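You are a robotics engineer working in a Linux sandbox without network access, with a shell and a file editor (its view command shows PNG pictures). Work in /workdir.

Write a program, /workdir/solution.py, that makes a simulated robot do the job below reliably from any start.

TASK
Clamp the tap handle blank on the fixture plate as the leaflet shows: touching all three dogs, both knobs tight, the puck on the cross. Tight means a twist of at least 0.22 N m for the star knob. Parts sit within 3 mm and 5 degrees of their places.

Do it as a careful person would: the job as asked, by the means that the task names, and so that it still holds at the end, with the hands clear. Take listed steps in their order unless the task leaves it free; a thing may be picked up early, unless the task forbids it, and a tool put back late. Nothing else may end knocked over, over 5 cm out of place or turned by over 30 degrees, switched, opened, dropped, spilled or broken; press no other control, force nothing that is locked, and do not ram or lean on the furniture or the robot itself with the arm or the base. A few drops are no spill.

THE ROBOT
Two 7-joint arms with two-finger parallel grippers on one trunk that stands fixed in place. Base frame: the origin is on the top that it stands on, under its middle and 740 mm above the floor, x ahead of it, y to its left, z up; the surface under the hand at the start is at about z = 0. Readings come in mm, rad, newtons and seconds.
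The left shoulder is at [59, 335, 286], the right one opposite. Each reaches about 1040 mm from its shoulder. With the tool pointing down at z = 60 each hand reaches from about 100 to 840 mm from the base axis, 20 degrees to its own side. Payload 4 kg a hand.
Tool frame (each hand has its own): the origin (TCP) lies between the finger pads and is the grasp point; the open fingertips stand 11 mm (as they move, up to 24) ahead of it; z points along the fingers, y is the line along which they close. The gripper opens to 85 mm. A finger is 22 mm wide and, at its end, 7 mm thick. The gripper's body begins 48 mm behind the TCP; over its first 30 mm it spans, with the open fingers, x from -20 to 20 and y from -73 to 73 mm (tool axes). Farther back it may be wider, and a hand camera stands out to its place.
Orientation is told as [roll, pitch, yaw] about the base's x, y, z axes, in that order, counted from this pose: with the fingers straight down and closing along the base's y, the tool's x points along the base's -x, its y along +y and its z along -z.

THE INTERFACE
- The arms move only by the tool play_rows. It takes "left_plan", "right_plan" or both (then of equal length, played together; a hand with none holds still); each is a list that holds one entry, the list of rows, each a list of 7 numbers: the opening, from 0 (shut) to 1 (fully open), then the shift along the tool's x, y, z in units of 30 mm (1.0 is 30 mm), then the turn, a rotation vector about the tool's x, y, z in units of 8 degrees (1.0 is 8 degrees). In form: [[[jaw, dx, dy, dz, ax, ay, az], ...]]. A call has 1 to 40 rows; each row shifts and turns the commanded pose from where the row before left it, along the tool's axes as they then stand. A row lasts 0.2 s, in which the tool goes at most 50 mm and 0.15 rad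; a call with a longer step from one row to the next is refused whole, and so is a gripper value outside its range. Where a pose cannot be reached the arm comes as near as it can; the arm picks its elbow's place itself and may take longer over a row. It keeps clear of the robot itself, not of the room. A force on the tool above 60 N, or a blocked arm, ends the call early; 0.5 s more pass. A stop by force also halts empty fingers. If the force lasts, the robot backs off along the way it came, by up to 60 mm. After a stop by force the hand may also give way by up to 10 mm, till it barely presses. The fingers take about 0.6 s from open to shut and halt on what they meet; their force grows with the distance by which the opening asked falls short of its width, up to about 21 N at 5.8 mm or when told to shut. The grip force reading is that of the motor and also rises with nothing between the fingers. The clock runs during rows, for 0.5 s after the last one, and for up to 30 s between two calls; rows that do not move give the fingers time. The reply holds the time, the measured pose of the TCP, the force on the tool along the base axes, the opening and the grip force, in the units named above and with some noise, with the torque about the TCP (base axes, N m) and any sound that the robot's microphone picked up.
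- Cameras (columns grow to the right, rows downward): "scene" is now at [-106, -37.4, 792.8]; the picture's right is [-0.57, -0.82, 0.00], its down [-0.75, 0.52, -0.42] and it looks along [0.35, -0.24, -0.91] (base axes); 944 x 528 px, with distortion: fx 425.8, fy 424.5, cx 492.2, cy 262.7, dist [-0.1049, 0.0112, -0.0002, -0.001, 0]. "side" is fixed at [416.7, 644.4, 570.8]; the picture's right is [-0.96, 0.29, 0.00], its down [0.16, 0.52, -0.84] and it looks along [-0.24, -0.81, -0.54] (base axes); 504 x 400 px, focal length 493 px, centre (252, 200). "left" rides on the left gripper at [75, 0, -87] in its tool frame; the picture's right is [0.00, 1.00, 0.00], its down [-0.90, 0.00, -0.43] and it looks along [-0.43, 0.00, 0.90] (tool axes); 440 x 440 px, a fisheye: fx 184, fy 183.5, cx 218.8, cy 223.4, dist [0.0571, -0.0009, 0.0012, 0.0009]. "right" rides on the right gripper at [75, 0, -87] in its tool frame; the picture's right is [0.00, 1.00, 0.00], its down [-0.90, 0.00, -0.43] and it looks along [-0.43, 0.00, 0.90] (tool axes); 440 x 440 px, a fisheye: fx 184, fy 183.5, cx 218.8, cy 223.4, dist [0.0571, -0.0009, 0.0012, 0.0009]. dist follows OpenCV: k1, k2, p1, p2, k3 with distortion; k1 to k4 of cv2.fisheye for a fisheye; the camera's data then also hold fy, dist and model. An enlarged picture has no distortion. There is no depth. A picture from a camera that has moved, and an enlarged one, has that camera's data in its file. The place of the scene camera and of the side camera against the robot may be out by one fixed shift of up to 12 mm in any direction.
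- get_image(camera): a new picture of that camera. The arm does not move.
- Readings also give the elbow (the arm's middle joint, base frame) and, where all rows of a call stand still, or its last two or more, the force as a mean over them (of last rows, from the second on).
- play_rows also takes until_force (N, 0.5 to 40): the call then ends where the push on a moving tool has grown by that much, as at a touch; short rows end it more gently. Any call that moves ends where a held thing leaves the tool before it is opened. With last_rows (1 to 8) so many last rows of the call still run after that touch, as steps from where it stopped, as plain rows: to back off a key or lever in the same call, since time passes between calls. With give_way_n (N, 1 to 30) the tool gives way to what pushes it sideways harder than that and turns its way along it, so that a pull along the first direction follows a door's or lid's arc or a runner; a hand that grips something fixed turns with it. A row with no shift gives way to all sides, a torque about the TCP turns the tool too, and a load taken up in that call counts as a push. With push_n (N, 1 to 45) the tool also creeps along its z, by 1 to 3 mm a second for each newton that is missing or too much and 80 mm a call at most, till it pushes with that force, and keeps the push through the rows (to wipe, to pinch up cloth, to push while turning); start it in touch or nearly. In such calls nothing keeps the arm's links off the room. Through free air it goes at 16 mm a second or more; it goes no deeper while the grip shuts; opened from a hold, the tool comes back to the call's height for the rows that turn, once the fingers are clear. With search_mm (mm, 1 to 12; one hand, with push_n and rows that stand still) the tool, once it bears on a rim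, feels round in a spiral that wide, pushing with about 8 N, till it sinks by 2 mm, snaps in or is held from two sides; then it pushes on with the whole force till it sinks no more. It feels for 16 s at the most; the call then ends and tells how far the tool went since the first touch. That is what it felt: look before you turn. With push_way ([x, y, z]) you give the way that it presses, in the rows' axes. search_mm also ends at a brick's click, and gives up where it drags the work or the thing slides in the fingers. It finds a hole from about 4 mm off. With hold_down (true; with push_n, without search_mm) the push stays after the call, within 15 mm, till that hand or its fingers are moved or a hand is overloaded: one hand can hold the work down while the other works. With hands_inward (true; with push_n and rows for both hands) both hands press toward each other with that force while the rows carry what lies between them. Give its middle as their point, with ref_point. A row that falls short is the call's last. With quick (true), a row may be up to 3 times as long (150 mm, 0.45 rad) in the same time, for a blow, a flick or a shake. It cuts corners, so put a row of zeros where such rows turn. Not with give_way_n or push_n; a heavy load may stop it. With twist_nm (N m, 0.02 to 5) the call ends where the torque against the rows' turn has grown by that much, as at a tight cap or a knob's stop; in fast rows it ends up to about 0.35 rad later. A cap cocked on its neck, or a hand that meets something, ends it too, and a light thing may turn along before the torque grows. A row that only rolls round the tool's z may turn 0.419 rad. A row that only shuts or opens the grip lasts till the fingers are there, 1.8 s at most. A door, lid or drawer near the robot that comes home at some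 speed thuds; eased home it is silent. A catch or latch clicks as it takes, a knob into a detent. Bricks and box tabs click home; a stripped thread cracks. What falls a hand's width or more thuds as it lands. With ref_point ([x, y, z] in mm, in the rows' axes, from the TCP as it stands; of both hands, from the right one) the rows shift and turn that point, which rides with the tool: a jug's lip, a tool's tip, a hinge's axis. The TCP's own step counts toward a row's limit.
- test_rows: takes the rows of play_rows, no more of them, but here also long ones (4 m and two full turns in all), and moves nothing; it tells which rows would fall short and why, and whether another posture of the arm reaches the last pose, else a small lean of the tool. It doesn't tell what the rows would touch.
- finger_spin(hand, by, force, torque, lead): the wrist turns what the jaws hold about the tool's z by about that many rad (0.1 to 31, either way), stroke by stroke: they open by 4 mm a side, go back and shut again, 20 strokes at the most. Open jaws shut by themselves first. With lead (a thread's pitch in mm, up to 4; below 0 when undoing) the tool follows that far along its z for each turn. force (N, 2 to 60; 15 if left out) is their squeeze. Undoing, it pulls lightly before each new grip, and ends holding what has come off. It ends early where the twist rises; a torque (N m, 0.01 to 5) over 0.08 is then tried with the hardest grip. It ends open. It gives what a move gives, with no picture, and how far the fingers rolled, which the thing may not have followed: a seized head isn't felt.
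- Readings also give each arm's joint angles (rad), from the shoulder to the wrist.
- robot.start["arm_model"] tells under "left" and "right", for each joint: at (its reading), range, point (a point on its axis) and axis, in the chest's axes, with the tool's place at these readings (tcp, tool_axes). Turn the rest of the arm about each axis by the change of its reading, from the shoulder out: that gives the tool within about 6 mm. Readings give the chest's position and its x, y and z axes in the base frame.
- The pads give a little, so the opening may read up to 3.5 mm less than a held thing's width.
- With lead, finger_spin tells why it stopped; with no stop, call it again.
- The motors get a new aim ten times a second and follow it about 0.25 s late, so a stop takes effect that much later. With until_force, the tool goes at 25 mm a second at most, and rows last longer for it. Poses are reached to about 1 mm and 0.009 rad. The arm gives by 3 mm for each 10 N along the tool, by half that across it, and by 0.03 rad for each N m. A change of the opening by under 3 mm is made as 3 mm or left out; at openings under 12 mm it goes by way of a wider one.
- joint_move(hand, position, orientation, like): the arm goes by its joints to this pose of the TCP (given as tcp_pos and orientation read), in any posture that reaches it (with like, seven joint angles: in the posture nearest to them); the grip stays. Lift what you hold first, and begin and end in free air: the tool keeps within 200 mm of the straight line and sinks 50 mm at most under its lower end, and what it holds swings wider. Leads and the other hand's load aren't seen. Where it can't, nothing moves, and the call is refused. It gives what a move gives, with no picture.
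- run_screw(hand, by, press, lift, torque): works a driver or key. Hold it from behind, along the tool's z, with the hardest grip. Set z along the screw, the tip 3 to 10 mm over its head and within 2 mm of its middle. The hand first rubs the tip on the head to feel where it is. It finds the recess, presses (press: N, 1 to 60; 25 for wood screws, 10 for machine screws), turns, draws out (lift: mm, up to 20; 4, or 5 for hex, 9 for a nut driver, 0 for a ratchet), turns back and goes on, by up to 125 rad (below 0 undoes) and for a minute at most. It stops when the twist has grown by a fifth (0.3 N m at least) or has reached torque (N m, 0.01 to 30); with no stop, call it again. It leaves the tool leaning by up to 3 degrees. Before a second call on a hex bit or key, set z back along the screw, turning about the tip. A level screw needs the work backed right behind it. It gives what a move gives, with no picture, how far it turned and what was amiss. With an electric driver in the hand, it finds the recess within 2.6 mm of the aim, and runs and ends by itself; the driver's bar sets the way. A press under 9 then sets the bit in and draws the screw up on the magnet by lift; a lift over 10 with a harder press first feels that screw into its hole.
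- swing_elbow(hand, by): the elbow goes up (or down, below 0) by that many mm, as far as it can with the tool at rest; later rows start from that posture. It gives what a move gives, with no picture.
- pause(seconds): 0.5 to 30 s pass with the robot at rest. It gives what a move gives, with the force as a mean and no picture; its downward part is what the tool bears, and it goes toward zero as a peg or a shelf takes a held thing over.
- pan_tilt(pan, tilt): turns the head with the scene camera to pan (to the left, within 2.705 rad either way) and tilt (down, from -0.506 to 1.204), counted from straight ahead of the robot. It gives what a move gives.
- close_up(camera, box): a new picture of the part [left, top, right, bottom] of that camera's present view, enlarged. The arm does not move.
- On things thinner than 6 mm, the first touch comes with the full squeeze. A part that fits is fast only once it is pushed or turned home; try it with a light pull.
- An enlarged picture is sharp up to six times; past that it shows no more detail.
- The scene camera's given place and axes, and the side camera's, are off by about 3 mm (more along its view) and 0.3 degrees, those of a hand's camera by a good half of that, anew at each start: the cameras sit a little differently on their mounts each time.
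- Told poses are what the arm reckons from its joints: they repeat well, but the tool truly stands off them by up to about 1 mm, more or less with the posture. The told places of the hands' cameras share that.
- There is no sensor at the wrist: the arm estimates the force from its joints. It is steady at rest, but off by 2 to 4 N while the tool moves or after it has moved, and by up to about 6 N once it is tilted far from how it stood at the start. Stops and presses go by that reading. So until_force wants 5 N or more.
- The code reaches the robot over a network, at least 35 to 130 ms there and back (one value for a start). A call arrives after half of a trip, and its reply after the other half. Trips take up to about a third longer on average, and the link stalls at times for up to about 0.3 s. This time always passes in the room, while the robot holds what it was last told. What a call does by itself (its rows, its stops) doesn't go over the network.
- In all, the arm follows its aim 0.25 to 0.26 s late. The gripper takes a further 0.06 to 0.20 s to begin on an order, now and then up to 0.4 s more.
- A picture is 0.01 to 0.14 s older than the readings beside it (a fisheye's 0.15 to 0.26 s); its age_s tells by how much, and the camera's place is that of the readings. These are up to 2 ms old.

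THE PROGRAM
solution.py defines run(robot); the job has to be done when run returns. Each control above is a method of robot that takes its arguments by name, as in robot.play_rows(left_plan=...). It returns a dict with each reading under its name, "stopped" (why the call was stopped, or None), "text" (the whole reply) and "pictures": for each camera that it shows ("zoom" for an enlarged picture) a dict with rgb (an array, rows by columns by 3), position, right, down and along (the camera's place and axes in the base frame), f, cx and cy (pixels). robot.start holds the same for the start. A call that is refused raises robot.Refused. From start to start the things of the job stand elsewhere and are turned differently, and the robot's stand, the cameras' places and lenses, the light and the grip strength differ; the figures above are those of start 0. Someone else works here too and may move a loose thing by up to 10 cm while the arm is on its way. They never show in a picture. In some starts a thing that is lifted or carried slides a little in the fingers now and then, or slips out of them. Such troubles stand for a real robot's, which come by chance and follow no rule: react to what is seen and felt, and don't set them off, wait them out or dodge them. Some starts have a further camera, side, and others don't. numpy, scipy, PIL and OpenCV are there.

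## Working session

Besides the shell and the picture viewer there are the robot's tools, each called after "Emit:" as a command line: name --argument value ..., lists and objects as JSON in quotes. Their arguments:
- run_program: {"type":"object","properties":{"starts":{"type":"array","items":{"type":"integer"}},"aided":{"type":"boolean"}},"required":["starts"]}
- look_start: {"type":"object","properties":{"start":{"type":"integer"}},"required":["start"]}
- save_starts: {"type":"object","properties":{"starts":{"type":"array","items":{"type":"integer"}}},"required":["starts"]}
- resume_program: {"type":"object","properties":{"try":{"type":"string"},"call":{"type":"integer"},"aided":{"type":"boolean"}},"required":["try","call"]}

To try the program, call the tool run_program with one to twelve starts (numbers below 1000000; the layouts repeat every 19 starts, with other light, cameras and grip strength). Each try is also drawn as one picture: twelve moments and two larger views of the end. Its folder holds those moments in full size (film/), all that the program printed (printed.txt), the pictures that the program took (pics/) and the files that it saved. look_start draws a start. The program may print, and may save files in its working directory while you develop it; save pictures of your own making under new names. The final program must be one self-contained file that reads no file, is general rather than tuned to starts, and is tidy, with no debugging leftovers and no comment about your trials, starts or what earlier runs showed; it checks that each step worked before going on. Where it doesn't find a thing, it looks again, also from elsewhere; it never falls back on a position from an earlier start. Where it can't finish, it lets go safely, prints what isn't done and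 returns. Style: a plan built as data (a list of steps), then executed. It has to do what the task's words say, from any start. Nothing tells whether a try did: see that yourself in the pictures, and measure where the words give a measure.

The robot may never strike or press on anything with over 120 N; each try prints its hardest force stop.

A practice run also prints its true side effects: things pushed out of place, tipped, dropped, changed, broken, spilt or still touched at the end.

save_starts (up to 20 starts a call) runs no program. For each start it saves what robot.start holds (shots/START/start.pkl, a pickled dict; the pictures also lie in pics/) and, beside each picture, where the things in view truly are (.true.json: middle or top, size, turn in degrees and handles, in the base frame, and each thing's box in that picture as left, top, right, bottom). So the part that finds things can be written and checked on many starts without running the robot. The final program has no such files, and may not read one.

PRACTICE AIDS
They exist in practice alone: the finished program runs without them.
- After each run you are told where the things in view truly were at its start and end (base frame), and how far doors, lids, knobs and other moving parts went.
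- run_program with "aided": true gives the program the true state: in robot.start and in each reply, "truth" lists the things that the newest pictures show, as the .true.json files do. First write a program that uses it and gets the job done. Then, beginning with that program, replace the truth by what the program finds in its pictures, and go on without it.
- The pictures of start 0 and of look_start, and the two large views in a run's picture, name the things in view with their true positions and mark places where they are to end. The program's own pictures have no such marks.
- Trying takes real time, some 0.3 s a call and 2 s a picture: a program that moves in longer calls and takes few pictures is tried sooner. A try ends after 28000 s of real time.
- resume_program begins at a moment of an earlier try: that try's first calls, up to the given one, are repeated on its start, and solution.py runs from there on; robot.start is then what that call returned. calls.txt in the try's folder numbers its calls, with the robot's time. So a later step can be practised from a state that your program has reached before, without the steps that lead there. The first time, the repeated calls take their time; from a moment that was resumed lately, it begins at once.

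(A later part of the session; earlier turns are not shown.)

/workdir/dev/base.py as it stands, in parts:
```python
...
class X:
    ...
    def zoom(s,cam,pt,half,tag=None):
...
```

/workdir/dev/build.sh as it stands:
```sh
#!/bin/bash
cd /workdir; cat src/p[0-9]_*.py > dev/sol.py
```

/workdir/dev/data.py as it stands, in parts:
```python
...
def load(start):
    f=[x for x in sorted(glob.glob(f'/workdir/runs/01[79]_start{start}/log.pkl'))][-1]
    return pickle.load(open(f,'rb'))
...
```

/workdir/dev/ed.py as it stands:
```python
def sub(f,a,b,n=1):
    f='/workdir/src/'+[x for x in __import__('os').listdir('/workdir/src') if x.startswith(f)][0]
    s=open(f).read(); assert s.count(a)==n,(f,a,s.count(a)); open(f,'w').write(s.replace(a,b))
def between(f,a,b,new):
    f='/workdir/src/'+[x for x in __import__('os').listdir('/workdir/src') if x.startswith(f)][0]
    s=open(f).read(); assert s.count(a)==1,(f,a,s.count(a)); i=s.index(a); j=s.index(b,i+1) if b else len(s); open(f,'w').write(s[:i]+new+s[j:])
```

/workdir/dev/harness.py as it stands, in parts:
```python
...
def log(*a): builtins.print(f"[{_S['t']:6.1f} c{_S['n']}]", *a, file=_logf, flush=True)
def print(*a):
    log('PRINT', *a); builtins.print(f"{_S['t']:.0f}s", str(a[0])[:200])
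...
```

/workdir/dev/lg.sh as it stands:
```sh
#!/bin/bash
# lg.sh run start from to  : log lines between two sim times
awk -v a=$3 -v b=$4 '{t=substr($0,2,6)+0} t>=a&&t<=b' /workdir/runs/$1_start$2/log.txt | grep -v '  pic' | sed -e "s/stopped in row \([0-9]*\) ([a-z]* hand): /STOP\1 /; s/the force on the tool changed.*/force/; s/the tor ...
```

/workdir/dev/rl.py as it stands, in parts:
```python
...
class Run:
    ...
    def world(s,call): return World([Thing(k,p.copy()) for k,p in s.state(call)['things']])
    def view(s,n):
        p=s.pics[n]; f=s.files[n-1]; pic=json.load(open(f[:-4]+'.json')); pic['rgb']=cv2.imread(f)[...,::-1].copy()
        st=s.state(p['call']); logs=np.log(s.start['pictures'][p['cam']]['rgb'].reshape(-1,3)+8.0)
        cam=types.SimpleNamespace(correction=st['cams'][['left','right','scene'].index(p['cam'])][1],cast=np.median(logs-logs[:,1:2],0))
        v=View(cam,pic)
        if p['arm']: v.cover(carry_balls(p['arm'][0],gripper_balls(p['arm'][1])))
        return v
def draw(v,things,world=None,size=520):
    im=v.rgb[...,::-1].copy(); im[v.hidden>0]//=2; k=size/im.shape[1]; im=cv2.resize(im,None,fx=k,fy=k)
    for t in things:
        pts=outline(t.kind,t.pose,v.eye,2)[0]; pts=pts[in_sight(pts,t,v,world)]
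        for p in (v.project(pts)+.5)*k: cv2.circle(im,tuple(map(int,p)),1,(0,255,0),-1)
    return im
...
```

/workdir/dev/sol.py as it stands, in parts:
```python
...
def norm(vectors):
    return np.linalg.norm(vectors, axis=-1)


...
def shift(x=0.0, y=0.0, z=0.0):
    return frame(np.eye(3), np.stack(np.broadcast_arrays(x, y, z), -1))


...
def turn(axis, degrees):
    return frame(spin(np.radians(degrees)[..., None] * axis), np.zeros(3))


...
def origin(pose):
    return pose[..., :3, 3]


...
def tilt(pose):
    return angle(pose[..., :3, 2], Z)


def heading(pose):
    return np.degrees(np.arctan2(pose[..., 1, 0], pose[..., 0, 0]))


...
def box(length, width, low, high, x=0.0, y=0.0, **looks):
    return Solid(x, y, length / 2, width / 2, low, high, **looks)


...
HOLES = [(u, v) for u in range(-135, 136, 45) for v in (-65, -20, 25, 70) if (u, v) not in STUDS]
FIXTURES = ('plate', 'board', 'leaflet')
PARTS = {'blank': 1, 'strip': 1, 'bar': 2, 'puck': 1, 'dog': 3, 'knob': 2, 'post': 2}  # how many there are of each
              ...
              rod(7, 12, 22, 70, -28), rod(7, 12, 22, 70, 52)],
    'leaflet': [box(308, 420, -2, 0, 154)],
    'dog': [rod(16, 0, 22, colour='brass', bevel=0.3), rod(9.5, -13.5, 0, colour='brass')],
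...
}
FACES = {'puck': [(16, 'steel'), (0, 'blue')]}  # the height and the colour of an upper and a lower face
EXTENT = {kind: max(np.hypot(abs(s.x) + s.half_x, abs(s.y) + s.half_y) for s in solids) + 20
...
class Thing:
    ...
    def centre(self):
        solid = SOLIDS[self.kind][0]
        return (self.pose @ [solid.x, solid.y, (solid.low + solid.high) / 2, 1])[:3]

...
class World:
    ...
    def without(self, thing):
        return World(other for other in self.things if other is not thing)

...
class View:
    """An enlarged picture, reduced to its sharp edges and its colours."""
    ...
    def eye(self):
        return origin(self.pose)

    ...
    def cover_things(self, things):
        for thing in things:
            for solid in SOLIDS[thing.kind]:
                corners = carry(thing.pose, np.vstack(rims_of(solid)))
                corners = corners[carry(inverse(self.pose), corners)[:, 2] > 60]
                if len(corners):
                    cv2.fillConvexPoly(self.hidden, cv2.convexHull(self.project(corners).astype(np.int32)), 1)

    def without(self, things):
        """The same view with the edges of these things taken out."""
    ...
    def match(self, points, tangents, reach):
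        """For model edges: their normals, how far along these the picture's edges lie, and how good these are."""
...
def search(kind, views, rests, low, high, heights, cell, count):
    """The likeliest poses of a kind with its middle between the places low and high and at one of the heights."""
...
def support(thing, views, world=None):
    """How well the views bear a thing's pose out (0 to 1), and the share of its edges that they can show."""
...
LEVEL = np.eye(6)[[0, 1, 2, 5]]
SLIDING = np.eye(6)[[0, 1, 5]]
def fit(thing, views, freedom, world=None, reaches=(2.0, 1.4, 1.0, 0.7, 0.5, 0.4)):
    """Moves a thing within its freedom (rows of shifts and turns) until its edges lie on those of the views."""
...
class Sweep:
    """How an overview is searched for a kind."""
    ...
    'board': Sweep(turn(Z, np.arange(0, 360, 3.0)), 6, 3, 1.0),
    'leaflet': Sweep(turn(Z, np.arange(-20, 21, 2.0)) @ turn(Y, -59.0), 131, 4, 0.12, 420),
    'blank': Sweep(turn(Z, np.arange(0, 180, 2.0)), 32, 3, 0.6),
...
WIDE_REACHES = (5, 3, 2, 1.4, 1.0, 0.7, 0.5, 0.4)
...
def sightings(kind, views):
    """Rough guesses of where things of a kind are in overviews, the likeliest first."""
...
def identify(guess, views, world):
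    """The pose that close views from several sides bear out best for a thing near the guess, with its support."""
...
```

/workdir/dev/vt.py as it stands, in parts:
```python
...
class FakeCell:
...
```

```bash
cd /workdir; dev/lg.sh 027 78 429 475 215 | cut -c1-215 | head -28; for s in 76 84 85 90; do echo == $s; grep -E "twist_nm" runs/027_start$s/log.txt | sed -E "s/.*\] +([LR]) ([0-9]+) jaw 0 \{'twist_nm': ([0-9.]+)\} -> \[ *([-0-9.]+) +([-0-9.]+) +([-0-9.]+) *\].* F \[ *([-0-9.]+) +([-0-9.]+) +([-0-9.]+) *\].*j \[[^]]*\] *(stopped in row ([0-9]+))?.*/\1\2 z\6 F\7,\8 S\11/" | tr '\n' '|'; echo; done
```

```text
[429.3 c283] R 9 jaw 31 -> [117.5 15.6 125.7] [0. 0.1 -120.] F [0.7 0.7 -0.3] Tz 0.01 w 31.5 j [1.1 0.4 -0.3 2.1 0.2 0.7 -0.6] 
[429.3 c284] found post [155.7 -9.7 27.9] T0.0 h-176.9 err [0.7 0.3 0.9] trueT0 yaw-110.0 [0.79]
[429.3 c284] STEP put the post at (90, -65) cpu 28
[429.3 c284] PARK ['post [90.4 262.9 12.1] T90.4 h80.0']
[429.3 c284] PICK right post [90.4 262.9 12.1] T90.4 h80.0 cost 10.9 width 9.5 lean 15 15 to [162.6 -122.1 29.]
[433.7 c285] R 10 jaw 18 -> [109.9 234.2 115.4] [-15.1 0.3 176.6] F [0.4 0.6 -0.1] Tz 0.03 w 18.4 j [1.5 0.6 0. 1.7 -0. 0.6 -1.5] 
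[433.7 c286] REVIEW post moved [-0.2 0.7 0.] err [0.3 -0.4 1.1] trueT90 yaw-93.0 [0.61, 0.0] lost []
[436.8 c287] R 13 jaw 18 UF7.0 -> [111.3 247.3 65.8] [-15.1 0.3 176.7] F [0.8 0.8 -0.6] Tz 0.1 w 18.4 j [1.5 0.7 0. 1.7 -0. 0.5 -1.5] 
[436.8 c287] PRINT Trouble with "put the post at (90, -65)": the fingers met something on their way to the post
[437.9 c288] R 3 jaw 18 -> [110. 230.9 128.8] [-15. 0.3 176.7] F [0.7 1.7 -0.5] Tz 0.04 w 18.4 j [1.5 0.6 0. 1.7 -0. 0.6 -1.5] 
[437.9 c288] HANDVIEW [83.5 264. 20.] 135.55634918610406
[445.1 c289] R 32 jaw 18 -> [228.6 -625.3 337.5] [-0.1 0. 120.1] F [1.1 1.5 0.8] Tz 0.09 w 18.4 j [-0.4 0.1 0.7 1.7 -0. 1.4 0.1] 
[448.9 c290] L 16 jaw 25 -> [146.7 187.4 173.9] [-29.6 5.4 -151.4] F [0. 0. 0.4] Tz 0.0 w 24.4 j [0.8 0.3 -0.4 2.2 0.2 1.2 -1.8] 
[448.9 c291] INSPECT post [100. 256.7 26.6] T95.0 h-0.0 {}
[451.6 c292] L 4 jaw 25 -> [72.6 152. 127.9] [-30.1 2.1 -151.9] F [-1. -0.8 -0.4] Tz -0.15 w 24.4 j [1. 0.5 -0.5 2.2 0.1 1. -2.] 
[454.3 c294] L 10 jaw 25 -> [226.1 229.8 135.5] [-13.3 26.9 -93.3] F [-2. -1.8 -0.5] Tz -0.25 w 24.4 j [0.8 0.4 -0. 2.2 0.2 1.1 -2.5] 
[454.3 c295] identify 0.64 post [89.7 263.7 10.8] T89.9 h90.4
[454.3 c295] found post [89.7 263.7 10.8] T89.9 h90.4 err [-0.3 -0.3 -0.2] trueT90 yaw-93.0 [0.64]
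[454.3 c295] STEP put the post at (90, -65) cpu 32
[454.3 c295] PARK ['post [89.7 263.7 10.8] T89.9 h90.4']
[454.3 c295] PICK right post [89.7 263.7 10.8] T89.9 h90.4 cost 15.1 width 9.5 lean 15 15 to [162.6 -122.1 29.]
[460.6 c296] L 14 jaw 25 -> [228.9 625.2 335.8] [0.1 -0.2 -119.9] F [0.6 0.2 0.6] Tz -0.15 w 24.4 j [-0.7 0.1 0.4 1.7 -0. 1.4 0.] 
[468.1 c297] R 34 jaw 18 -> [112.3 234.3 113.] [-14.9 0. 176.5] F [-0.2 1.5 -0.2] Tz 0.08 w 18.4 j [1.4 0.6 -0. 1.7 0. 0.6 -1.6] 
[468.1 c298] REVIEW post moved [0. 0.1 0.] err [-0.3 -0.2 -0.2] trueT90 yaw-93.0 [0.62] lost []
[471.0 c299] R 13 jaw 18 UF7.0 -> [111.6 247.9 64.8] [-14.9 0. 176.5] F [0.8 1.5 -0.8] Tz 0.12 w 18.4 j [1.4 0.8 -0. 1.6 0. 0.5 -1.6] 
[471.0 c299] PRINT Trouble with "put the post at (90, -65)": the fingers met something on their way to the post
[472.2 c300] R 3 jaw 18 -> [110.5 230.9 128.] [-14.9 0. 176.4] F [1.1 1.3 0.7] Tz 0.08 w 18.4 j [1.4 0.6 -0. 1.7 0. 0.6 -1.6] 
[472.2 c300] HANDVIEW [82.9 264.2 20.] 135.55634918610406
== 76
R11 z103.5 F0.5,-0.5 SR1|R11 z102.1 F-1.,-0.2 SR1|R11 z100.6 F-2.2,-1.8 SR1|R11 z99.9 F-1.6,2.8 SR1|R11 z98.8 F-1.8,-2.9 SR1|R11 z97.4 F-0.5,-1.7 SR1|R11 z96.6 F0.7,-0.2 SR1|R11 z95.3 F-1.1,-1.5 SR1|R11 z94.4 F0.,1.5 SR1|R26 z94.4 F0.2,1.1 SR1|R11 z102.3 F-3.1,1.2 SR1|R11 z100.7 F-8.3,2.4 SR1|R11 z99.5 F-6.5,1.1 SR1|R11 z98.9 F-8.,1.9 SR1|R11 z97.5 F-8.3,3.8 SR1|R11 z96.3 F-7.1,1.9 SR1|R11 z94.4 F-8.9,4.3 SR1|R11 z93.6 F-8.1,3.9 SR1|R11 z93.3 F-0.6,-0.2 SR1|R26 z93.3 F-3.6,0.2 SR1|R11 z92.4 F-0.4,2.5 SR1|R26 z92.4 F-0.1,0. SR1|
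== 84
L11 z102.7 F-0.8,0.7 SL1|L11 z101.9 F-1.,4. SL1|L11 z100.4 F-1.6,1.1 SL1|L11 z99.7 F-1.9,2.7 SL1|L11 z98.6 F-3.,2.2 SL1|L11 z97.5 F0.2,2.3 SL1|L11 z96.2 F0.6,3. SL1|L11 z95.1 F-5.9,-0.3 SL1|L11 z94.4 F-0.5,3.5 SL1|L26 z94.6 F1.2,1.5 SL1|L11 z104.9 F1.5,-0.4 SL1|L11 z103.5 F-0.7,0.5 SL1|L11 z102.3 F0.2,2.2 SL1|L11 z100.9 F0.8,-1.7 SL1|L11 z100.5 F0.3,1.3 SL1|L11 z99.1 F0.6,2.2 SL1|L11 z98.3 F0.5,1. SL1|L11 z96.6 F0.2,1.7 SL1|L11 z96.4 F-0.3,2.3 SL1|L26 z96.5 F2.,2.9 SL1|
== 85
L11 z103.1 F-4.1,-0.5 SL1|L11 z103.3 F-1.,-1. SL1|L26 z103.3 F-0.4,-1.2 SL1|L10 z103.5 F-4.4,2.5 SL1|L11 z102.2 F-5.3,4.4 SL1|L11 z100.6 F-0.8,4.2 SL1|L11 z100. F-4.3,3.1 SL1|L11 z98.9 F-2.2,3.5 SL1|L11 z97.6 F-1.9,2.5 SL1|L11 z96.5 F-3.5,2.8 SL1|L11 z96.4 F-0.1,1.7 SL1|L26 z96.5 F0.4,-0.8 SL1|L11 z103.3 F-1.8,2.5 SL1|L11 z102. F-2.8,3.4 SL1|L11 z101.7 F-0.6,2. SL1|L11 z100.4 F-0.2,3. SL1|L11 z98.9 F-1.4,2.6 SL1|L11 z98.4 F-2.3,4.3 SL1|L11 z97.1 F0.9,2.9 SL1|L11 z95.6 F-1.3,1.5 SL1|L11 z94.8 F-0.2,0.9 SL1|L26 z94.9 F1.1,0.3 SL1|
== 90
R11 z103.9 F5.,-4.2 SR1|R11 z103.4 F-0.4,-4.1 SR1|R11 z102. F4.8,-2.5 SR1|R11 z101.7 F0.5,-0.4 SR1|R26 z101.6 F0.9,0.4 SR1|R10 z100.6 F-0.5,-6.6 SR1|R11 z99.8 F-2.8,-2.4 SR1|R11 z98.2 F-3.8,-1.3 SR1|R11 z97.3 F-4.2,-1.3 SR1|R11 z96.2 F-2.5,-1.3 SR1|R11 z96. F0.5,2. SR1|R26 z95.9 F0.3,1.9 SR1|
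```

```bash
cd /workdir/dev; cp -r ../src /tmp/src_027; cat > e10.py <<'E'
from ed import *
sub('p2',"FIXTURES = ('plate', 'board', 'leaflet')","FIXTURES = ('plate', 'board', 'leaflet', 'rack')")
sub('p2',"    'leaflet': [box(308","    'rack': [box(270, 250, 0, 12, colour='plywood')] + [box(10, 240, 12, 22, x) for x in (-85, -30, 30, 85)],\n    'leaflet': [box(308")
sub('p5',"    'leaflet': Sweep(","    'rack': Sweep(turn(Z, np.arange(0, 180, 3.0)), 6, 3, 1.0),\n    'leaflet': Sweep(")
E
python e10.py; ./build.sh; cat > tk.py <<'E'
from rl import *
import sys,time
def oview(d,f,cast):
    pic=json.load(open(f[:-4]+'.json')); pic['rgb']=cv2.imread(f)[...,::-1].copy()
    return View(types.SimpleNamespace(correction=np.eye(4),cast=cast),pic)
ds=[d for d in sorted(glob.glob('/workdir/runs/0[12][279]_start*')) if re.search('/0(17|19|22|27)_',d)]
links=None
for d in ds[int(sys.argv[1])::2]:
    fs=sorted(glob.glob(d+'/pics/*zoom.png'),key=lambda f:int(f.split('/')[-1].split('_')[0]))[:7]
    logs=np.log(cv2.imread(d+'/pics/000_scene.png')[...,::-1].reshape(-1,3)+8.0); cast=np.median(logs-logs[:,1:2],0)
    vs=[oview(d,f,cast) for f in fs]
    if links is None:
        from tq import FakeCell
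        c=FakeCell(Run('027',76).start); links=c.trunk+[l for a in c.arms for l in a.at_rest]
    for v in vs: v.cover_things(links)
    wide,sharp=vs[:1],vs[1:]; t0=time.time(); out=[]
    for g in sightings('rack',wide)[:3]:
        fit(g,wide,SLIDING,reaches=(10,8,6,5,4,3,2)); fit(g,sharp,LEVEL,reaches=(8,6,*WIDE_REACHES))
        out.append(f"{support(g,sharp)[0]:.2f} {origin(g.pose).round().astype(int)} {heading(g.pose):.0f}")
    m=re.findall(r'found blank \[(.*?)\]',open(d+'/log.txt').read())
    print(d[14:],m[:1],out,round(time.time()-t0,1),flush=True)
E
python tk.py 0 > /tmp/f0.txt & python tk.py 1 > /tmp/f1.txt; wait; cat /tmp/f0.txt /tmp/f1.txt | sed 's/  */ /g'
```

```text
017_start38 [] [] 0.7
017_start40 [] [] 0.0
017_start42 [] [] 0.7
017_start44 [] [] 0.6
017_start46 [] ['0.38 [ 291 -369 8] -1'] 1.0
019_start40 [] ['0.32 [ 347 -480 -11] 89', '0.14 [ 357 -359 4] 88'] 1.1
019_start49 [] [] 0.8
019_start51 [] ['0.37 [ 300 -526 2] -0'] 0.9
019_start53 [] [] 0.7
019_start55 [] ['0.32 [ 334 -466 -17] 91'] 0.9
022_start57 [' 301.2 -524.1 32.6'] [] 0.6
022_start59 [' 316.5 -456.1 33.2'] ['0.32 [ 340 -483 -14] 89', '0.13 [ 346 -360 3] 89'] 1.1
022_start62 [' 291.1 -469.5 32.9'] [] 0.6
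022_start65 [' 293.7 -369. 32.9'] ['0.42 [ 288 -374 2] -1'] 0.9
022_start71 [' 291.4 -365.8 33.9'] ['0.40 [ 296 -367 -1] 8'] 1.0
027_start76 [' 301.7 -524. 32.9'] [] 0.6
027_start81 [' 293.2 -471. 34.2'] [] 0.6
027_start85 [' 326.1 -411.9 33.9'] ['0.27 [ 365 -436 -16] 90'] 0.9
017_start39 [] [] 0.8
017_start41 [] [] 0.8
017_start43 [] [] 0.8
017_start45 [] [] 0.6
017_start47 [] ['0.41 [ 324 -422 3] -0'] 1.0
019_start48 [] [] 0.7
019_start50 [] ['0.24 [ 362 -409 -10] 91'] 1.0
019_start52 [] ['0.43 [ 298 -370 2] 8'] 0.9
019_start54 [] [] 0.7
019_start56 [] ['0.41 [ 300 -420 6] -1'] 1.1
022_start58 [' 290.3 -459.1 33.2'] [] 0.7
022_start60 [' 307.5 -469.2 32.4'] [] 0.8
022_start64 [' 239.8 -533.5 33.2'] [] 0.7
022_start67 [' 296.7 -455.9 33.3'] [] 0.7
022_start75 [' 291.1 -415.4 33.1'] ['0.29 [ 317 -444 -16] 89'] 0.8
027_start78 [' 317.2 -455.8 33.3'] ['0.44 [ 324 -456 3] -2', '0.16 [ 359 -343 18] 88'] 1.3
027_start84 [' 292.9 -368.8 34.6'] ['0.39 [ 290 -371 8] -1'] 0.9
027_start90 [' 290.3 -365.7 32.1'] ['0.41 [ 286 -372 8] 8'] 0.8
```

```bash
cd /workdir; python - <<'E'
import re,glob,collections,numpy as np
good=collections.defaultdict(list); bad=collections.defaultdict(list); nf=collections.defaultdict(list)
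for f in glob.glob('runs/0[12][1279]_start*/log.txt'):
    if not re.search('/0(17|19|21|22|27)_',f): continue
    L=open(f).read().split('\n')
    for i,l in enumerate(L):
        m=re.search(r'identify ([\d.]+) (\w+)',l)
        if not m: continue
        n=L[i+1]; e=re.search(r'err \[(.*?)\]',n)
        if 'NOT' in n: nf[m[2]].append(float(m[1]))
        elif e: (good if np.abs(np.array(e[1].split(),float)).max()<6 else bad)[m[2]].append(float(m[1]))
for k in good: print(k,'good',len(good[k]),sorted(good[k])[:8],np.median(good[k]),'bad',sorted(bad[k])[::-1][:8],'notfound',len(nf[k]),sorted(nf[k])[::-1][:10])
E
cd dev; python - <<'E'
from rl import *
r=Run('027',81)
for i,l in enumerate(r.log[:140]):
    if any(k in l for k in('INSPECT strip','INSPECT blank','INSPECT bar','identify','HANDVIEW')) and i<75: print(l[:120])
E
```

```text
blank good 24 [0.48, 0.5, 0.66, 0.66, 0.67, 0.69, 0.69, 0.7] 0.725 bad [] notfound 0 []
strip good 20 [0.71, 0.72, 0.76, 0.77, 0.77, 0.79, 0.79, 0.79] 0.81 bad [0.59, 0.53, 0.43] notfound 0 []
bar good 55 [0.43, 0.43, 0.45, 0.45, 0.47, 0.56, 0.57, 0.58] 0.73 bad [0.42] notfound 27 [0.42, 0.41, 0.41, 0.41, 0.41, 0.41, 0.41, 0.4, 0.4, 0.4]
dog good 90 [0.46, 0.47, 0.48, 0.5, 0.5, 0.51, 0.52, 0.52] 0.62 bad [] notfound 1 [0.4]
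knob good 45 [0.5, 0.52, 0.54, 0.55, 0.55, 0.57, 0.58, 0.59] 0.65 bad [0.79, 0.58] notfound 29 [0.35, 0.35, 0.34, 0.34, 0.33, 0.33, 0.3, 0.26, 0.24, 0.24]
post good 48 [0.45, 0.45, 0.48, 0.5, 0.53, 0.54, 0.55, 0.56] 0.655 bad [0.48] notfound 1 [0.36]
puck good 20 [0.54, 0.54, 0.55, 0.58, 0.59, 0.59, 0.6, 0.61] 0.64 bad [] notfound 1 [0.41]
[  50.4 c24]  HANDVIEW [ 295.1 -480.    20. ] 220
[  54.1 c26]  INSPECT blank [ 297.3 -470.9   32. ] T0.0 h0.0 {}
[  60.6 c30]   identify 0.66 blank [ 293.2 -471.    34.2] T0.0 h0.6
[  60.6 c30]  INSPECT strip [ 287.9 -376.9   24. ] T0.0 h0.0 {}
[  66.2 c34]   identify 0.43 strip [ 292.6 -375.8   11.6] T6.0 h0.5
[  66.2 c34]  INSPECT bar [ 352.1 -392.4   26. ] T0.0 h0.0 {}
[  71.9 c38]   identify 0.68 bar [ 351.9 -392.6   29.1] T0.0 h0.6
[  71.9 c38]  INSPECT bar [ 232.5 -394.5   26. ] T0.0 h0.0 {}
[  76.2 c42]   identify 0.6 bar [ 232.4 -392.4   27.4] T0.0 h0.6
[  84.6 c46]   identify 0.75 puck [314.2  63.8  18.9] T0.0 h1.6
[  89.5 c50]   identify 0.68 dog [261.9  40.7  18. ] T0.0 h-0.2
```

```bash
cd /workdir/dev; cp /tmp/src_027/* ../src/; python - <<'E'
from ed import *
sub('p2',"FACES = {'puck': [(16, 'steel'), (0, 'blue')]}  # the height and the colour of an upper and a lower face",
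"FACES = {  # the height and the colour of an upper and a lower face\n    'puck': [(16, 'steel'), (0, 'blue')], 'knob': [(23, 'grey'), (0, 'brass')],\n}")
E
./build.sh; python - <<'E'
from rl import *
r=Run('027',90)
# inspections of knobs / bars
ims=[]
for i,l in enumerate(r.log):
    m=re.match(r'\[\s*([\d.]+) c(\d+)\]  INSPECT (knob|bar) \[(.*?)\] T([\d.]+) h([-\d.]+)',l)
    if not m or not (813<float(m[1])<831 or 1105<float(m[1])<1170 or 1506<float(m[1])<1546): continue
    ns=[n for n,p in r.pics.items() if p['line']>i][:2]
    w=r.world(int(m[2])); kind=m[3]
    w.things=[t for t in w.things if not(t.kind==kind and norm(t.centre[:2]-np.array(m[4].split(),float)[:2])<25)]
    vs=[r.view(n) for n in ns]
    g=Thing(kind,turn(Z,float(m[6]))); g.pose=shift(*(np.array(m[4].split(),float)-g.centre))@g.pose
    s,t=identify(g,[v.without(w.things) for v in vs],w)
    s2,t2=identify(g,vs,w)
    print(m[1],kind,m[4],ns,round(s,2),t.centre,round(tilt(t.pose)),'raw',round(s2,2),t2.centre,[x[15:70] for x in r.log[i:i+12] if 'identify' in x][:1])
    if float(m[1])>1105: ims.append(np.vstack([draw(v,[t],w,300) for v in vs]))
for n in (129,):
    v=r.view(n); w=r.world(r.pics[n]['call']); w.things=[t for t in w.things if t.kind!='knob' or t.centre[1]>300]
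    print([g.centre for g in sightings('knob',[v.without(w.things)])])
    ims.append(np.vstack([draw(v,[],w,300),cv2.resize(cv2.cvtColor((v.without(w.things).strength*255).astype(np.uint8),cv2.COLOR_GRAY2BGR),(300,300))]))
cv2.imwrite('/tmp/a.png',np.hstack([cv2.resize(i,(300,600)) for i in ims[-6:]]))
E
```

```text
814.2 knob 358.2 -93.4  80.9 [127, 128] 0.08 [337.6 -71.9  77.5] 51 raw 0.33 [344.6 -74.3  56.9] [' identify 0.08 knob [338.1 -67.4  77.6] T52.1 h-106.8']
819.9 knob  311.6 -181.2   19.9 [130, 131] 0.23 [ 324.6 -193.5   41.3] 83 raw 0.28 [ 325.3 -193.5   42.8] [' identify 0.2 knob [ 335.5 -194.2    9.9] T83.5 h-25.7']
824.6 knob  484.  -121.5   19.9 [132, 133] 0.22 [ 487.  -107.7    5. ] 48 raw 0.25 [ 477.3 -100.7   28.7] [' identify 0.33 knob [ 484.  -123.8   39.4] T78.6 h-109.']
1108.7 knob  333.7 -137.6   19.9 [214, 215] 0.19 [ 335.6 -159.6   18.7] 178 raw 0.23 [ 335.2 -159.6   18.8] [' identify 0.58 knob [ 333.1 -162.4   51.2] T0.0 h39.5']
1137.1 knob 358.6 -92.6  80.8 [219, 220] 0.51 [ 351.9 -113.5   78.9] 57 raw 0.74 [ 351.9 -113.5   79. ] [' identify 0.52 knob [ 353.2 -108.9   75.6] T56.9 h-57.8']
1163.5 knob 256.3 -38.9  28.  [224, 225] 0.73 [257.4 -39.9  24.3] 179 raw 0.73 [257.4 -39.9  24.3] [' identify 0.79 knob [257.3 -39.7  19.4] T0.0 h44.5']
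1508.4 bar 193.7 -38.9  26.  [273, 274] 0.38 [187.3 -35.5  56.2] 0 raw 0.39 [190.5 -23.2  55.9] [' identify 0.4 bar [187.2 -35.5  56.1] T0.0 h75.5']
1524.5 bar 200.  -38.5  26.  [283, 284] 0.42 [188.  -35.7  56. ] 0 raw 0.51 [188.  -35.7  56.1] [' identify 0.41 bar [188.  -35.7  56. ] T0.0 h75.8']
1534.2 bar 183.8 -29.   26.  [286, 287] 0.4 [187.3 -31.8  54.3] 0 raw 0.51 [188.6 -26.7  54.3] [' identify 0.45 bar [186.4 -35.2  54.2] T0.0 h75.7']
1541.3 bar 181.3 -28.   26.  [289, 290] 0.46 [187.4 -35.9  55.9] 0 raw 0.55 [187.4 -35.9  55.9] [' identify 0.45 bar [189.  -29.6  55.8] T0.0 h75.6']
[array([ 344.7, -205.2,   24. ]), array([ 315.7, -183.2,   24. ]), array([273.7,  -9.6,  24. ]), array([ 486.8, -118.7,   24. ]), array([315.7, -21.6,  24. ]), array([429.8, -52.1,  24. ]), array([ 380.7, -199.2,   24. ]), array([ 399.8, -110.1,   24. ])]
```

View /tmp/a.png

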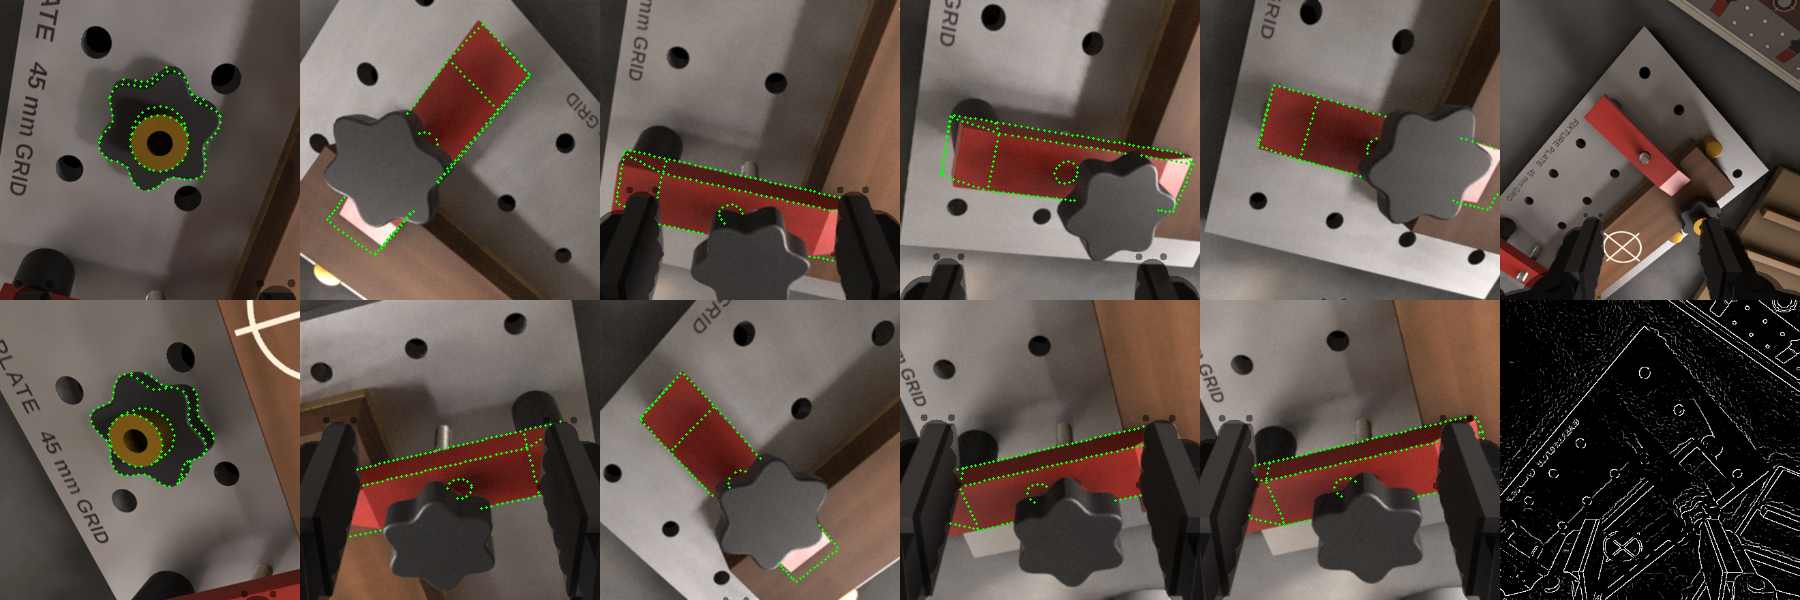

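```bash
cd /workdir; for f in runs/0{17,19,20,21,22,27}_start*/log.txt; do a=$(grep -c SLIP $f); b=$(grep HOLD $f | grep -vc 'shift \[0\. 0\. 0\.\]'); c=$(grep -c 'PRINT.*something has moved' $f); d=$(grep -c HOLD $f); echo -n "${f:5:12}:$a/$b/$c/$d  "; done; echo; grep -h HOLD runs/0{21,22,27}_start*/log.txt | grep -v 'shift \[0\. 0\. 0\.\]' | sed 's/  */ /g' | cut -c1-200 | head -20; grep -h -B1 'PRINT.*something has moved' runs/0{17,19,21,22,27}_start*/log.txt | grep REVIEW | sed 's/  */ /g; s/0\.0, //g' | cut -c1-150
```

```text
017_start38/:0/0/0/0  017_start39/:0/0/0/0  017_start40/:0/0/0/0  017_start41/:0/0/0/0  017_start42/:0/0/0/0  017_start43/:0/0/0/0  017_start44/:0/0/0/0  017_start45/:0/0/0/0  017_start46/:0/0/0/0  017_start47/:0/0/0/0  019_start40/:0/0/0/0  019_start48/:0/0/0/0  019_start49/:0/0/0/0  019_start50/:0/0/0/0  019_start51/:0/0/0/0  019_start52/:0/0/0/0  019_start53/:0/0/0/0  019_start54/:0/0/0/0  019_start55/:0/0/0/0  019_start56/:0/0/0/0  020_start16/:0/0/0/4  020_start9/l:0/1/0/5  021_start16/:0/6/0/12  021_start4/l:0/8/2/13  021_start6/l:0/2/1/8  021_start9/l:0/2/0/2  022_start57/:0/0/0/5  022_start58/:0/0/5/5  022_start59/:2/1/3/11  022_start60/:0/0/1/8  022_start62/:0/0/5/5  022_start64/:0/0/8/5  022_start65/:0/1/1/17  022_start67/:0/0/0/5  022_start71/:0/1/0/26  022_start75/:0/0/0/6  027_start76/:0/0/1/14  027_start78/:0/0/0/13  027_start81/:0/0/1/20  027_start84/:0/1/0/13  027_start85/:0/0/0/14  027_start90/:0/0/2/22  
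[ 132.8 c82] HOLD dog shift [-0.9 -0. 1.8] turn [0. 0. 0.] | old err [-0.2 -0.2 0.3] trueT0 yaw-82.0 | new err [-1.1 0. -1.5] trueT0 yaw-82.0 sup 0.56 0.58 pic 40
[ 163.9 c104] HOLD dog shift [-1.8 -0. 2.3] turn [-0. 0. 0.] | old err [0.5 0.1 0.5] trueT1 yaw43.0 | new err [-1.5 1.2 -1.2] trueT1 yaw43.0 sup 0.59 0.62 pic 45
[ 194.3 c125] HOLD dog shift [-1.7 0. 2.4] turn [ 0. -0. 0.] | old err [1.1 0.3 1.2] trueT2 yaw153.0 | new err [-1.1 0.3 -0.7] trueT2 yaw153.0 sup 0.55 0.57 pic 50
[ 300.8 c190] HOLD blank shift [-0.4 -0. 1.6] turn [-0. -0. 0.] | old err [-0.3 -0.5 -0.4] trueT0 yaw90.0 | new err [-0.4 -1.3 -1.8] trueT0 yaw90.0 sup 0.46 0.52 pic 64
[ 360.5 c225] HOLD post shift [-0.6 -0. 1.4] turn [ 0. -0. -0.] | old err [0.5 0.2 0.7] trueT1 yaw-130.0 | new err [-0.1 -0.4 -0.5] trueT1 yaw-130.0 sup 0.57 0.63 pic 72
[ 430.7 c265] HOLD bar shift [-1.3 0. 2.3] turn [ 0. 0. -0.] | old err [0.1 0.2 0.9] trueT0 yaw-90.0 | new err [-1.5 0.2 -1.2] trueT0 yaw-90.0 sup 0.74 0.76 pic 82
[ 131.9 c83] HOLD dog shift [-1.1 -0. 2.4] turn [0. 0. 0.] | old err [-0. -0.4 1.6] trueT1 yaw1.0 | new err [-0.6 0.6 -0.7] trueT1 yaw1.0 sup 0.55 0.58 pic 40
[ 158.5 c104] HOLD dog shift [-2.2 -0. 1.5] turn [0. 0. 0.] | old err [ 1.5 -0.6 0.9] trueT1 yaw-100.0 | new err [-0.4 0.5 -0.6] trueT1 yaw-100.0 sup 0.56 0.56 pic 45
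[ 184.4 c123] HOLD dog shift [-0.9 -0. 1.4] turn [0. 0. 0.] | old err [ 0.6 -0.4 1.2] trueT1 yaw-167.0 | new err [-0.2 0. -0.2] trueT1 yaw-167.0 sup 0.55 0.57 pic 50
[ 225.1 c146] HOLD strip shift [-3.7 0. 4.2] turn [ 0. 0. -0.] | old err [-0.4 5.2 2.7] trueT0 yaw89.0 | new err [-0.4 1. -0.9] trueT0 yaw89.0 sup 0.45 0.45 pic 56
[ 344.1 c226] HOLD post shift [-1.2 0. 2.9] turn [-0. -0. -0.] | old err [0.3 0.2 1.9] trueT1 yaw145.0 | new err [-1.6 0.2 -0.6] trueT1 yaw145.0 sup 0.57 0.6 pic 74
[ 381.0 c247] HOLD post shift [-0.9 0. 2.9] turn [ 0. -0. -0.] | old err [1.9 0.4 2.3] trueT1 yaw-69.0 | new err [-0.2 -0.2 0.3] trueT1 yaw-69.0 sup 0.48 0.48 pic 79
[ 404.1 c266] HOLD dog shift [-2. -0. 2.8] turn [0. 0. 0.] | old err [-0.6 -1.5 1.2] trueT1 yaw1.0 | new err [-0.7 0.5 -1.6] trueT1 yaw1.0 sup 0.61 0.61 pic 84
[ 443.6 c294] HOLD bar shift [-0.8 -0. 2.1] turn [ 0. -0. 0.] | old err [-1.4 0.5 -0.1] trueT0 yaw-90.0 | new err [-2.5 0.5 -2.1] trueT0 yaw-90.0 sup 0.74 0.75 pic 91
[ 143.3 c83] HOLD dog shift [0.4 0. 2.7] turn [0. 0. 0.] | old err [-1.6 -0.7 0.4] trueT0 yaw-48.0 | new err [-1.3 -0.7 -2.3] trueT0 yaw-48.0 sup 0.55 0.56 pic 40
[ 169.3 c103] HOLD dog shift [-1.4 0. 2.6] turn [ 0. -0. 0.] | old err [-0.6 -0.6 0.4] trueT1 yaw8.0 | new err [-2.6 -0.2 -1.7] trueT1 yaw8.0 sup 0.62 0.62 pic 45
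[ 158.8 c94] HOLD dog shift [-1.4 -0. 1.3] turn [ 0. -0. 0.] | old err [-0.1 -0.3 0.2] trueT1 yaw-60.0 | new err [ 0.6 1.3 -0.7] trueT1 yaw-60.0 sup 0.5 0.5 pic 47
[ 191.9 c115] HOLD dog shift [-1.2 0. 1.8] turn [ 0. -0. 0.] | old err [ 0.5 0.3 -0.2] trueT2 yaw-8.0 | new err [ 0.8 1.9 -1.7] trueT2 yaw-8.0 sup 0.44 0.44 pic 52
[ 518.2 c378] HOLD dog shift [-1.5 -0. 1.7] turn [ 0. -4.6 -0. ] | old err [0.2 0. 0.6] trueT5 yaw-131.0 | new err [-1.9 0. -1.1] trueT5 yaw-131.0 sup 0.4 0.52 pic 133
[1081.6 c638] HOLD puck shift [-2.3 0. 6.4] turn [0. 0. 0.] | old err [ 1.8 -1.1 5.3] trueT0 yaw171.0 | new err [-0.4 -0.3 -1.1] trueT0 yaw171.0 sup 0.61 0.61 pic 168
[ 211.8 c137] REVIEW strip moved [4. 1.7 0. ] err [4.5 1. 2. ] trueT0 yaw1.0 [0.38, 0.69, 0.54, 0.0] lost []
[ 269.8 c170] REVIEW strip moved [ 3.9 5.5 -0. ] err [-0.6 2.1 -0.4] trueT0 yaw90.0 [0.35, 0.47, 0.2, 0.3, 0.75] lost []
[ 380.7 c229] REVIEW blank moved [-0.7 3.1 0. ] err [-0.4 0.7 -1.5] trueT0 yaw96.0 [0.13, 0.04, 0.22, 0.08, 0.17, 0.33, 0.66] lost []
[ 374.8 c249] REVIEW blank moved [ 1.4 -1.3 0. ] err [ 0.4 -0.3 -0. ] trueT0 yaw90.0 [0.36, 0.08, 0.11, 0.63] lost ['dog [290.6 -55.1 22.2] T0.0 h-90.
[ 416.1 c288] REVIEW blank moved [1.5 0.2 0. ] err [ 0.5 0.2 -0. ] trueT0 yaw90.0 [0.32, 0.12, 0.08, 0.64] lost ['dog [290.6 -55.1 22.2] T0.0 h-90.1']
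[ 459.7 c328] REVIEW blank moved [1.5 0.6 0. ] err [ 0.6 -0.4 -0. ] trueT0 yaw90.0 [0.21, 0.11, 0.08, 0.63] lost ['dog [290.6 -55.1 22.2] T0.0 h-90.1'
[ 530.8 c393] REVIEW blank moved [1.5 0.9 0. ] err [ 0.6 -0.1 -0. ] trueT0 yaw90.0 [0.2, 0.08, 0.07, 0.63] lost ['dog [290.6 -55.1 22.2] T0.0 h-90.1']
[ 572.6 c432] REVIEW blank moved [1.1 0.9 0. ] err [ 0.1 -0.1 -0. ] trueT0 yaw90.0 [0.14, 0.16, 0.07, 0.67] lost ['dog [290.6 -55.1 22.2] T0.0 h-90.1'
[ 484.4 c349] REVIEW blank moved [ 1.1 -0.7 0. ] err [-0.7 -0.9 -1.9] trueT0 yaw90.0 [0.47, 0.09, 0.24, 0.65] lost ['dog [289.5 -55.2 22.2] T0.0 h-89.
[ 565.3 c418] REVIEW blank moved [ 1.2 -1.7 0. ] err [-0.3 -1. -0. ] trueT0 yaw90.0 [0.48, 0.26, 0.09, 0.59] lost ['dog [289.8 -55.2 22.2] T0.0 h-89.8
[ 809.8 c615] REVIEW blank moved [ 1.6 -0. 0. ] err [-0.1 -1.5 -0. ] trueT0 yaw90.0 [0.38, 0.18, 0.07, 0.61] lost ['dog [289.7 -55.4 22.2] T0.0 h-89.8
[ 401.0 c242] REVIEW blank moved [ 1.6 -1.2 0. ] err [-0.6 -0.2 -0. ] trueT0 yaw90.0 [0.53, 0.08, 0.19, 0.62] lost ['dog [ 339.3 -105. 22.2] T0.0 h-89
[ 316.3 c205] REVIEW blank moved [ 1.1 -0.2 0. ] err [ 0.7 0.1 -0.9] trueT0 yaw90.0 [0.26, 0.09, 0.2, 0.05, 0.71] lost ['dog [ 341. -102.2 22.2] T0.0 
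[ 374.7 c258] REVIEW blank moved [ 1.4 -1.5 0. ] err [ 0.8 0.4 -0. ] trueT0 yaw90.0 [0.29, 0.23, 0.08, 0.62] lost ['dog [ 341. -102.2 22.2] T0.0 h-90.
[ 432.8 c311] REVIEW blank moved [ 1.3 -1.3 0. ] err [ 0.7 0.6 -0. ] trueT0 yaw90.0 [0.32, 0.25, 0.08, 0.62] lost ['dog [ 341. -102.2 22.2] T0.0 h-90.
[ 474.1 c351] REVIEW blank moved [ 1.6 -2.3 0. ] err [ 1. -0.4 -0. ] trueT0 yaw90.0 [0.27, 0.22, 0.08, 0.65] lost ['dog [ 341. -102.2 22.2] T0.0 h-90.
[ 532.2 c404] REVIEW blank moved [ 1.6 -1.1 0. ] err [ 1. 0.8 -0. ] trueT0 yaw90.0 [0.25, 0.25, 0.07, 0.64] lost ['dog [ 341. -102.2 22.2] T0.0 h-90.1
[ 352.9 c225] REVIEW blank moved [0.5 1. 0. ] err [-1. -0.1 -0. ] trueT0 yaw90.0 [0.25, 0.08, 0.65] lost ['dog [ 290.3 -291. 22.2] T0.0 h-89.8']
[ 367.3 c239] REVIEW blank moved [0.4 1.2 0. ] err [-1.1 0.1 -0. ] trueT0 yaw90.0 [0.24, 0.63, 0.1] lost ['dog [ 290.3 -291. 22.2] T0.0 h-89.8']
[ 381.2 c253] REVIEW blank moved [0.5 1.6 0. ] err [-1. 0.4 -0. ] trueT0 yaw90.0 [0.26, 0.61, 0.06] lost ['dog [ 290.3 -291. 22.2] T0.0 h-89.8']
[ 422.9 c292] REVIEW blank moved [0.8 0.6 0. ] err [-0.6 -1.5 -0. ] trueT0 yaw90.0 [0.25, 0.06, 0.52] lost ['dog [ 290.3 -291. 22.2] T0.0 h-89.8']
[ 465.5 c331] REVIEW blank moved [0.4 0.7 0. ] err [-1.1 -1.5 -0. ] trueT0 yaw90.0 [0.24, 0.08, 0.52] lost ['dog [ 290.3 -291. 22.2] T0.0 h-89.8']
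[ 480.0 c345] REVIEW blank moved [0.3 0.9 0. ] err [-1.1 -1.2 -0. ] trueT0 yaw90.0 [0.24, 0.52, 0.06] lost ['dog [ 290.3 -291. 22.2] T0.0 h-89.8']
[ 497.1 c360] REVIEW blank moved [0.3 1.2 0. ] err [-1.1 -1. -0. ] trueT0 yaw90.0 [0.22, 0.55, 0.09] lost ['dog [ 290.3 -291. 22.2] T0.0 h-89.8']
[ 535.5 c399] REVIEW blank moved [0.8 1.1 0. ] err [-0.7 -1.1 -0. ] trueT0 yaw90.0 [0.2, 0.06, 0.56] lost ['dog [ 290.3 -291. 22.2] T0.0 h-89.8']
[ 477.9 c294] REVIEW blank moved [-0.3 -0.7 0. ] err [-1. 1.3 -0. ] trueT0 yaw-4.0 [0.56, 0.42, 0.1, 0.44, 0.65] lost ['dog [ 271.6 -180.5 22.2] T0.0 
[ 544.3 c366] REVIEW knob moved [-1.1 -0.7 -0. ] err [-4.4 29. -0.2] trueT0 yaw-9.0 [0.02, 0.0] lost ['knob [331.6 108. 23.8] T0.0 h51.7']
[ 449.4 c276] REVIEW blank moved [ 0.9 -0.3 0. ] err [ 0.1 28.7 0.2] trueT0 yaw1.0 [0.08, 0.0] lost ['blank [ 294.1 -471.3 34.2] T0.0 h0.4']
[1255.3 c760] REVIEW knob moved [-1.1 -1.2 0. ] err [2.2 2.2 0. ] trueT48 yaw-40.0 [0.06, 0.27, 0.07, 0.0] lost ['knob [282.2 -54.8 32. ] T47.6 h-140.
[1506.0 c900] REVIEW knob moved [ 0.1 1.4 -0. ] err [-0.7 1. -1.1] trueT0 yaw-25.0 [0.09, 0.07, 0.06, 0.09, 0.59, 0.0] lost ['bar [188.1 -35.7 56. ] T
```

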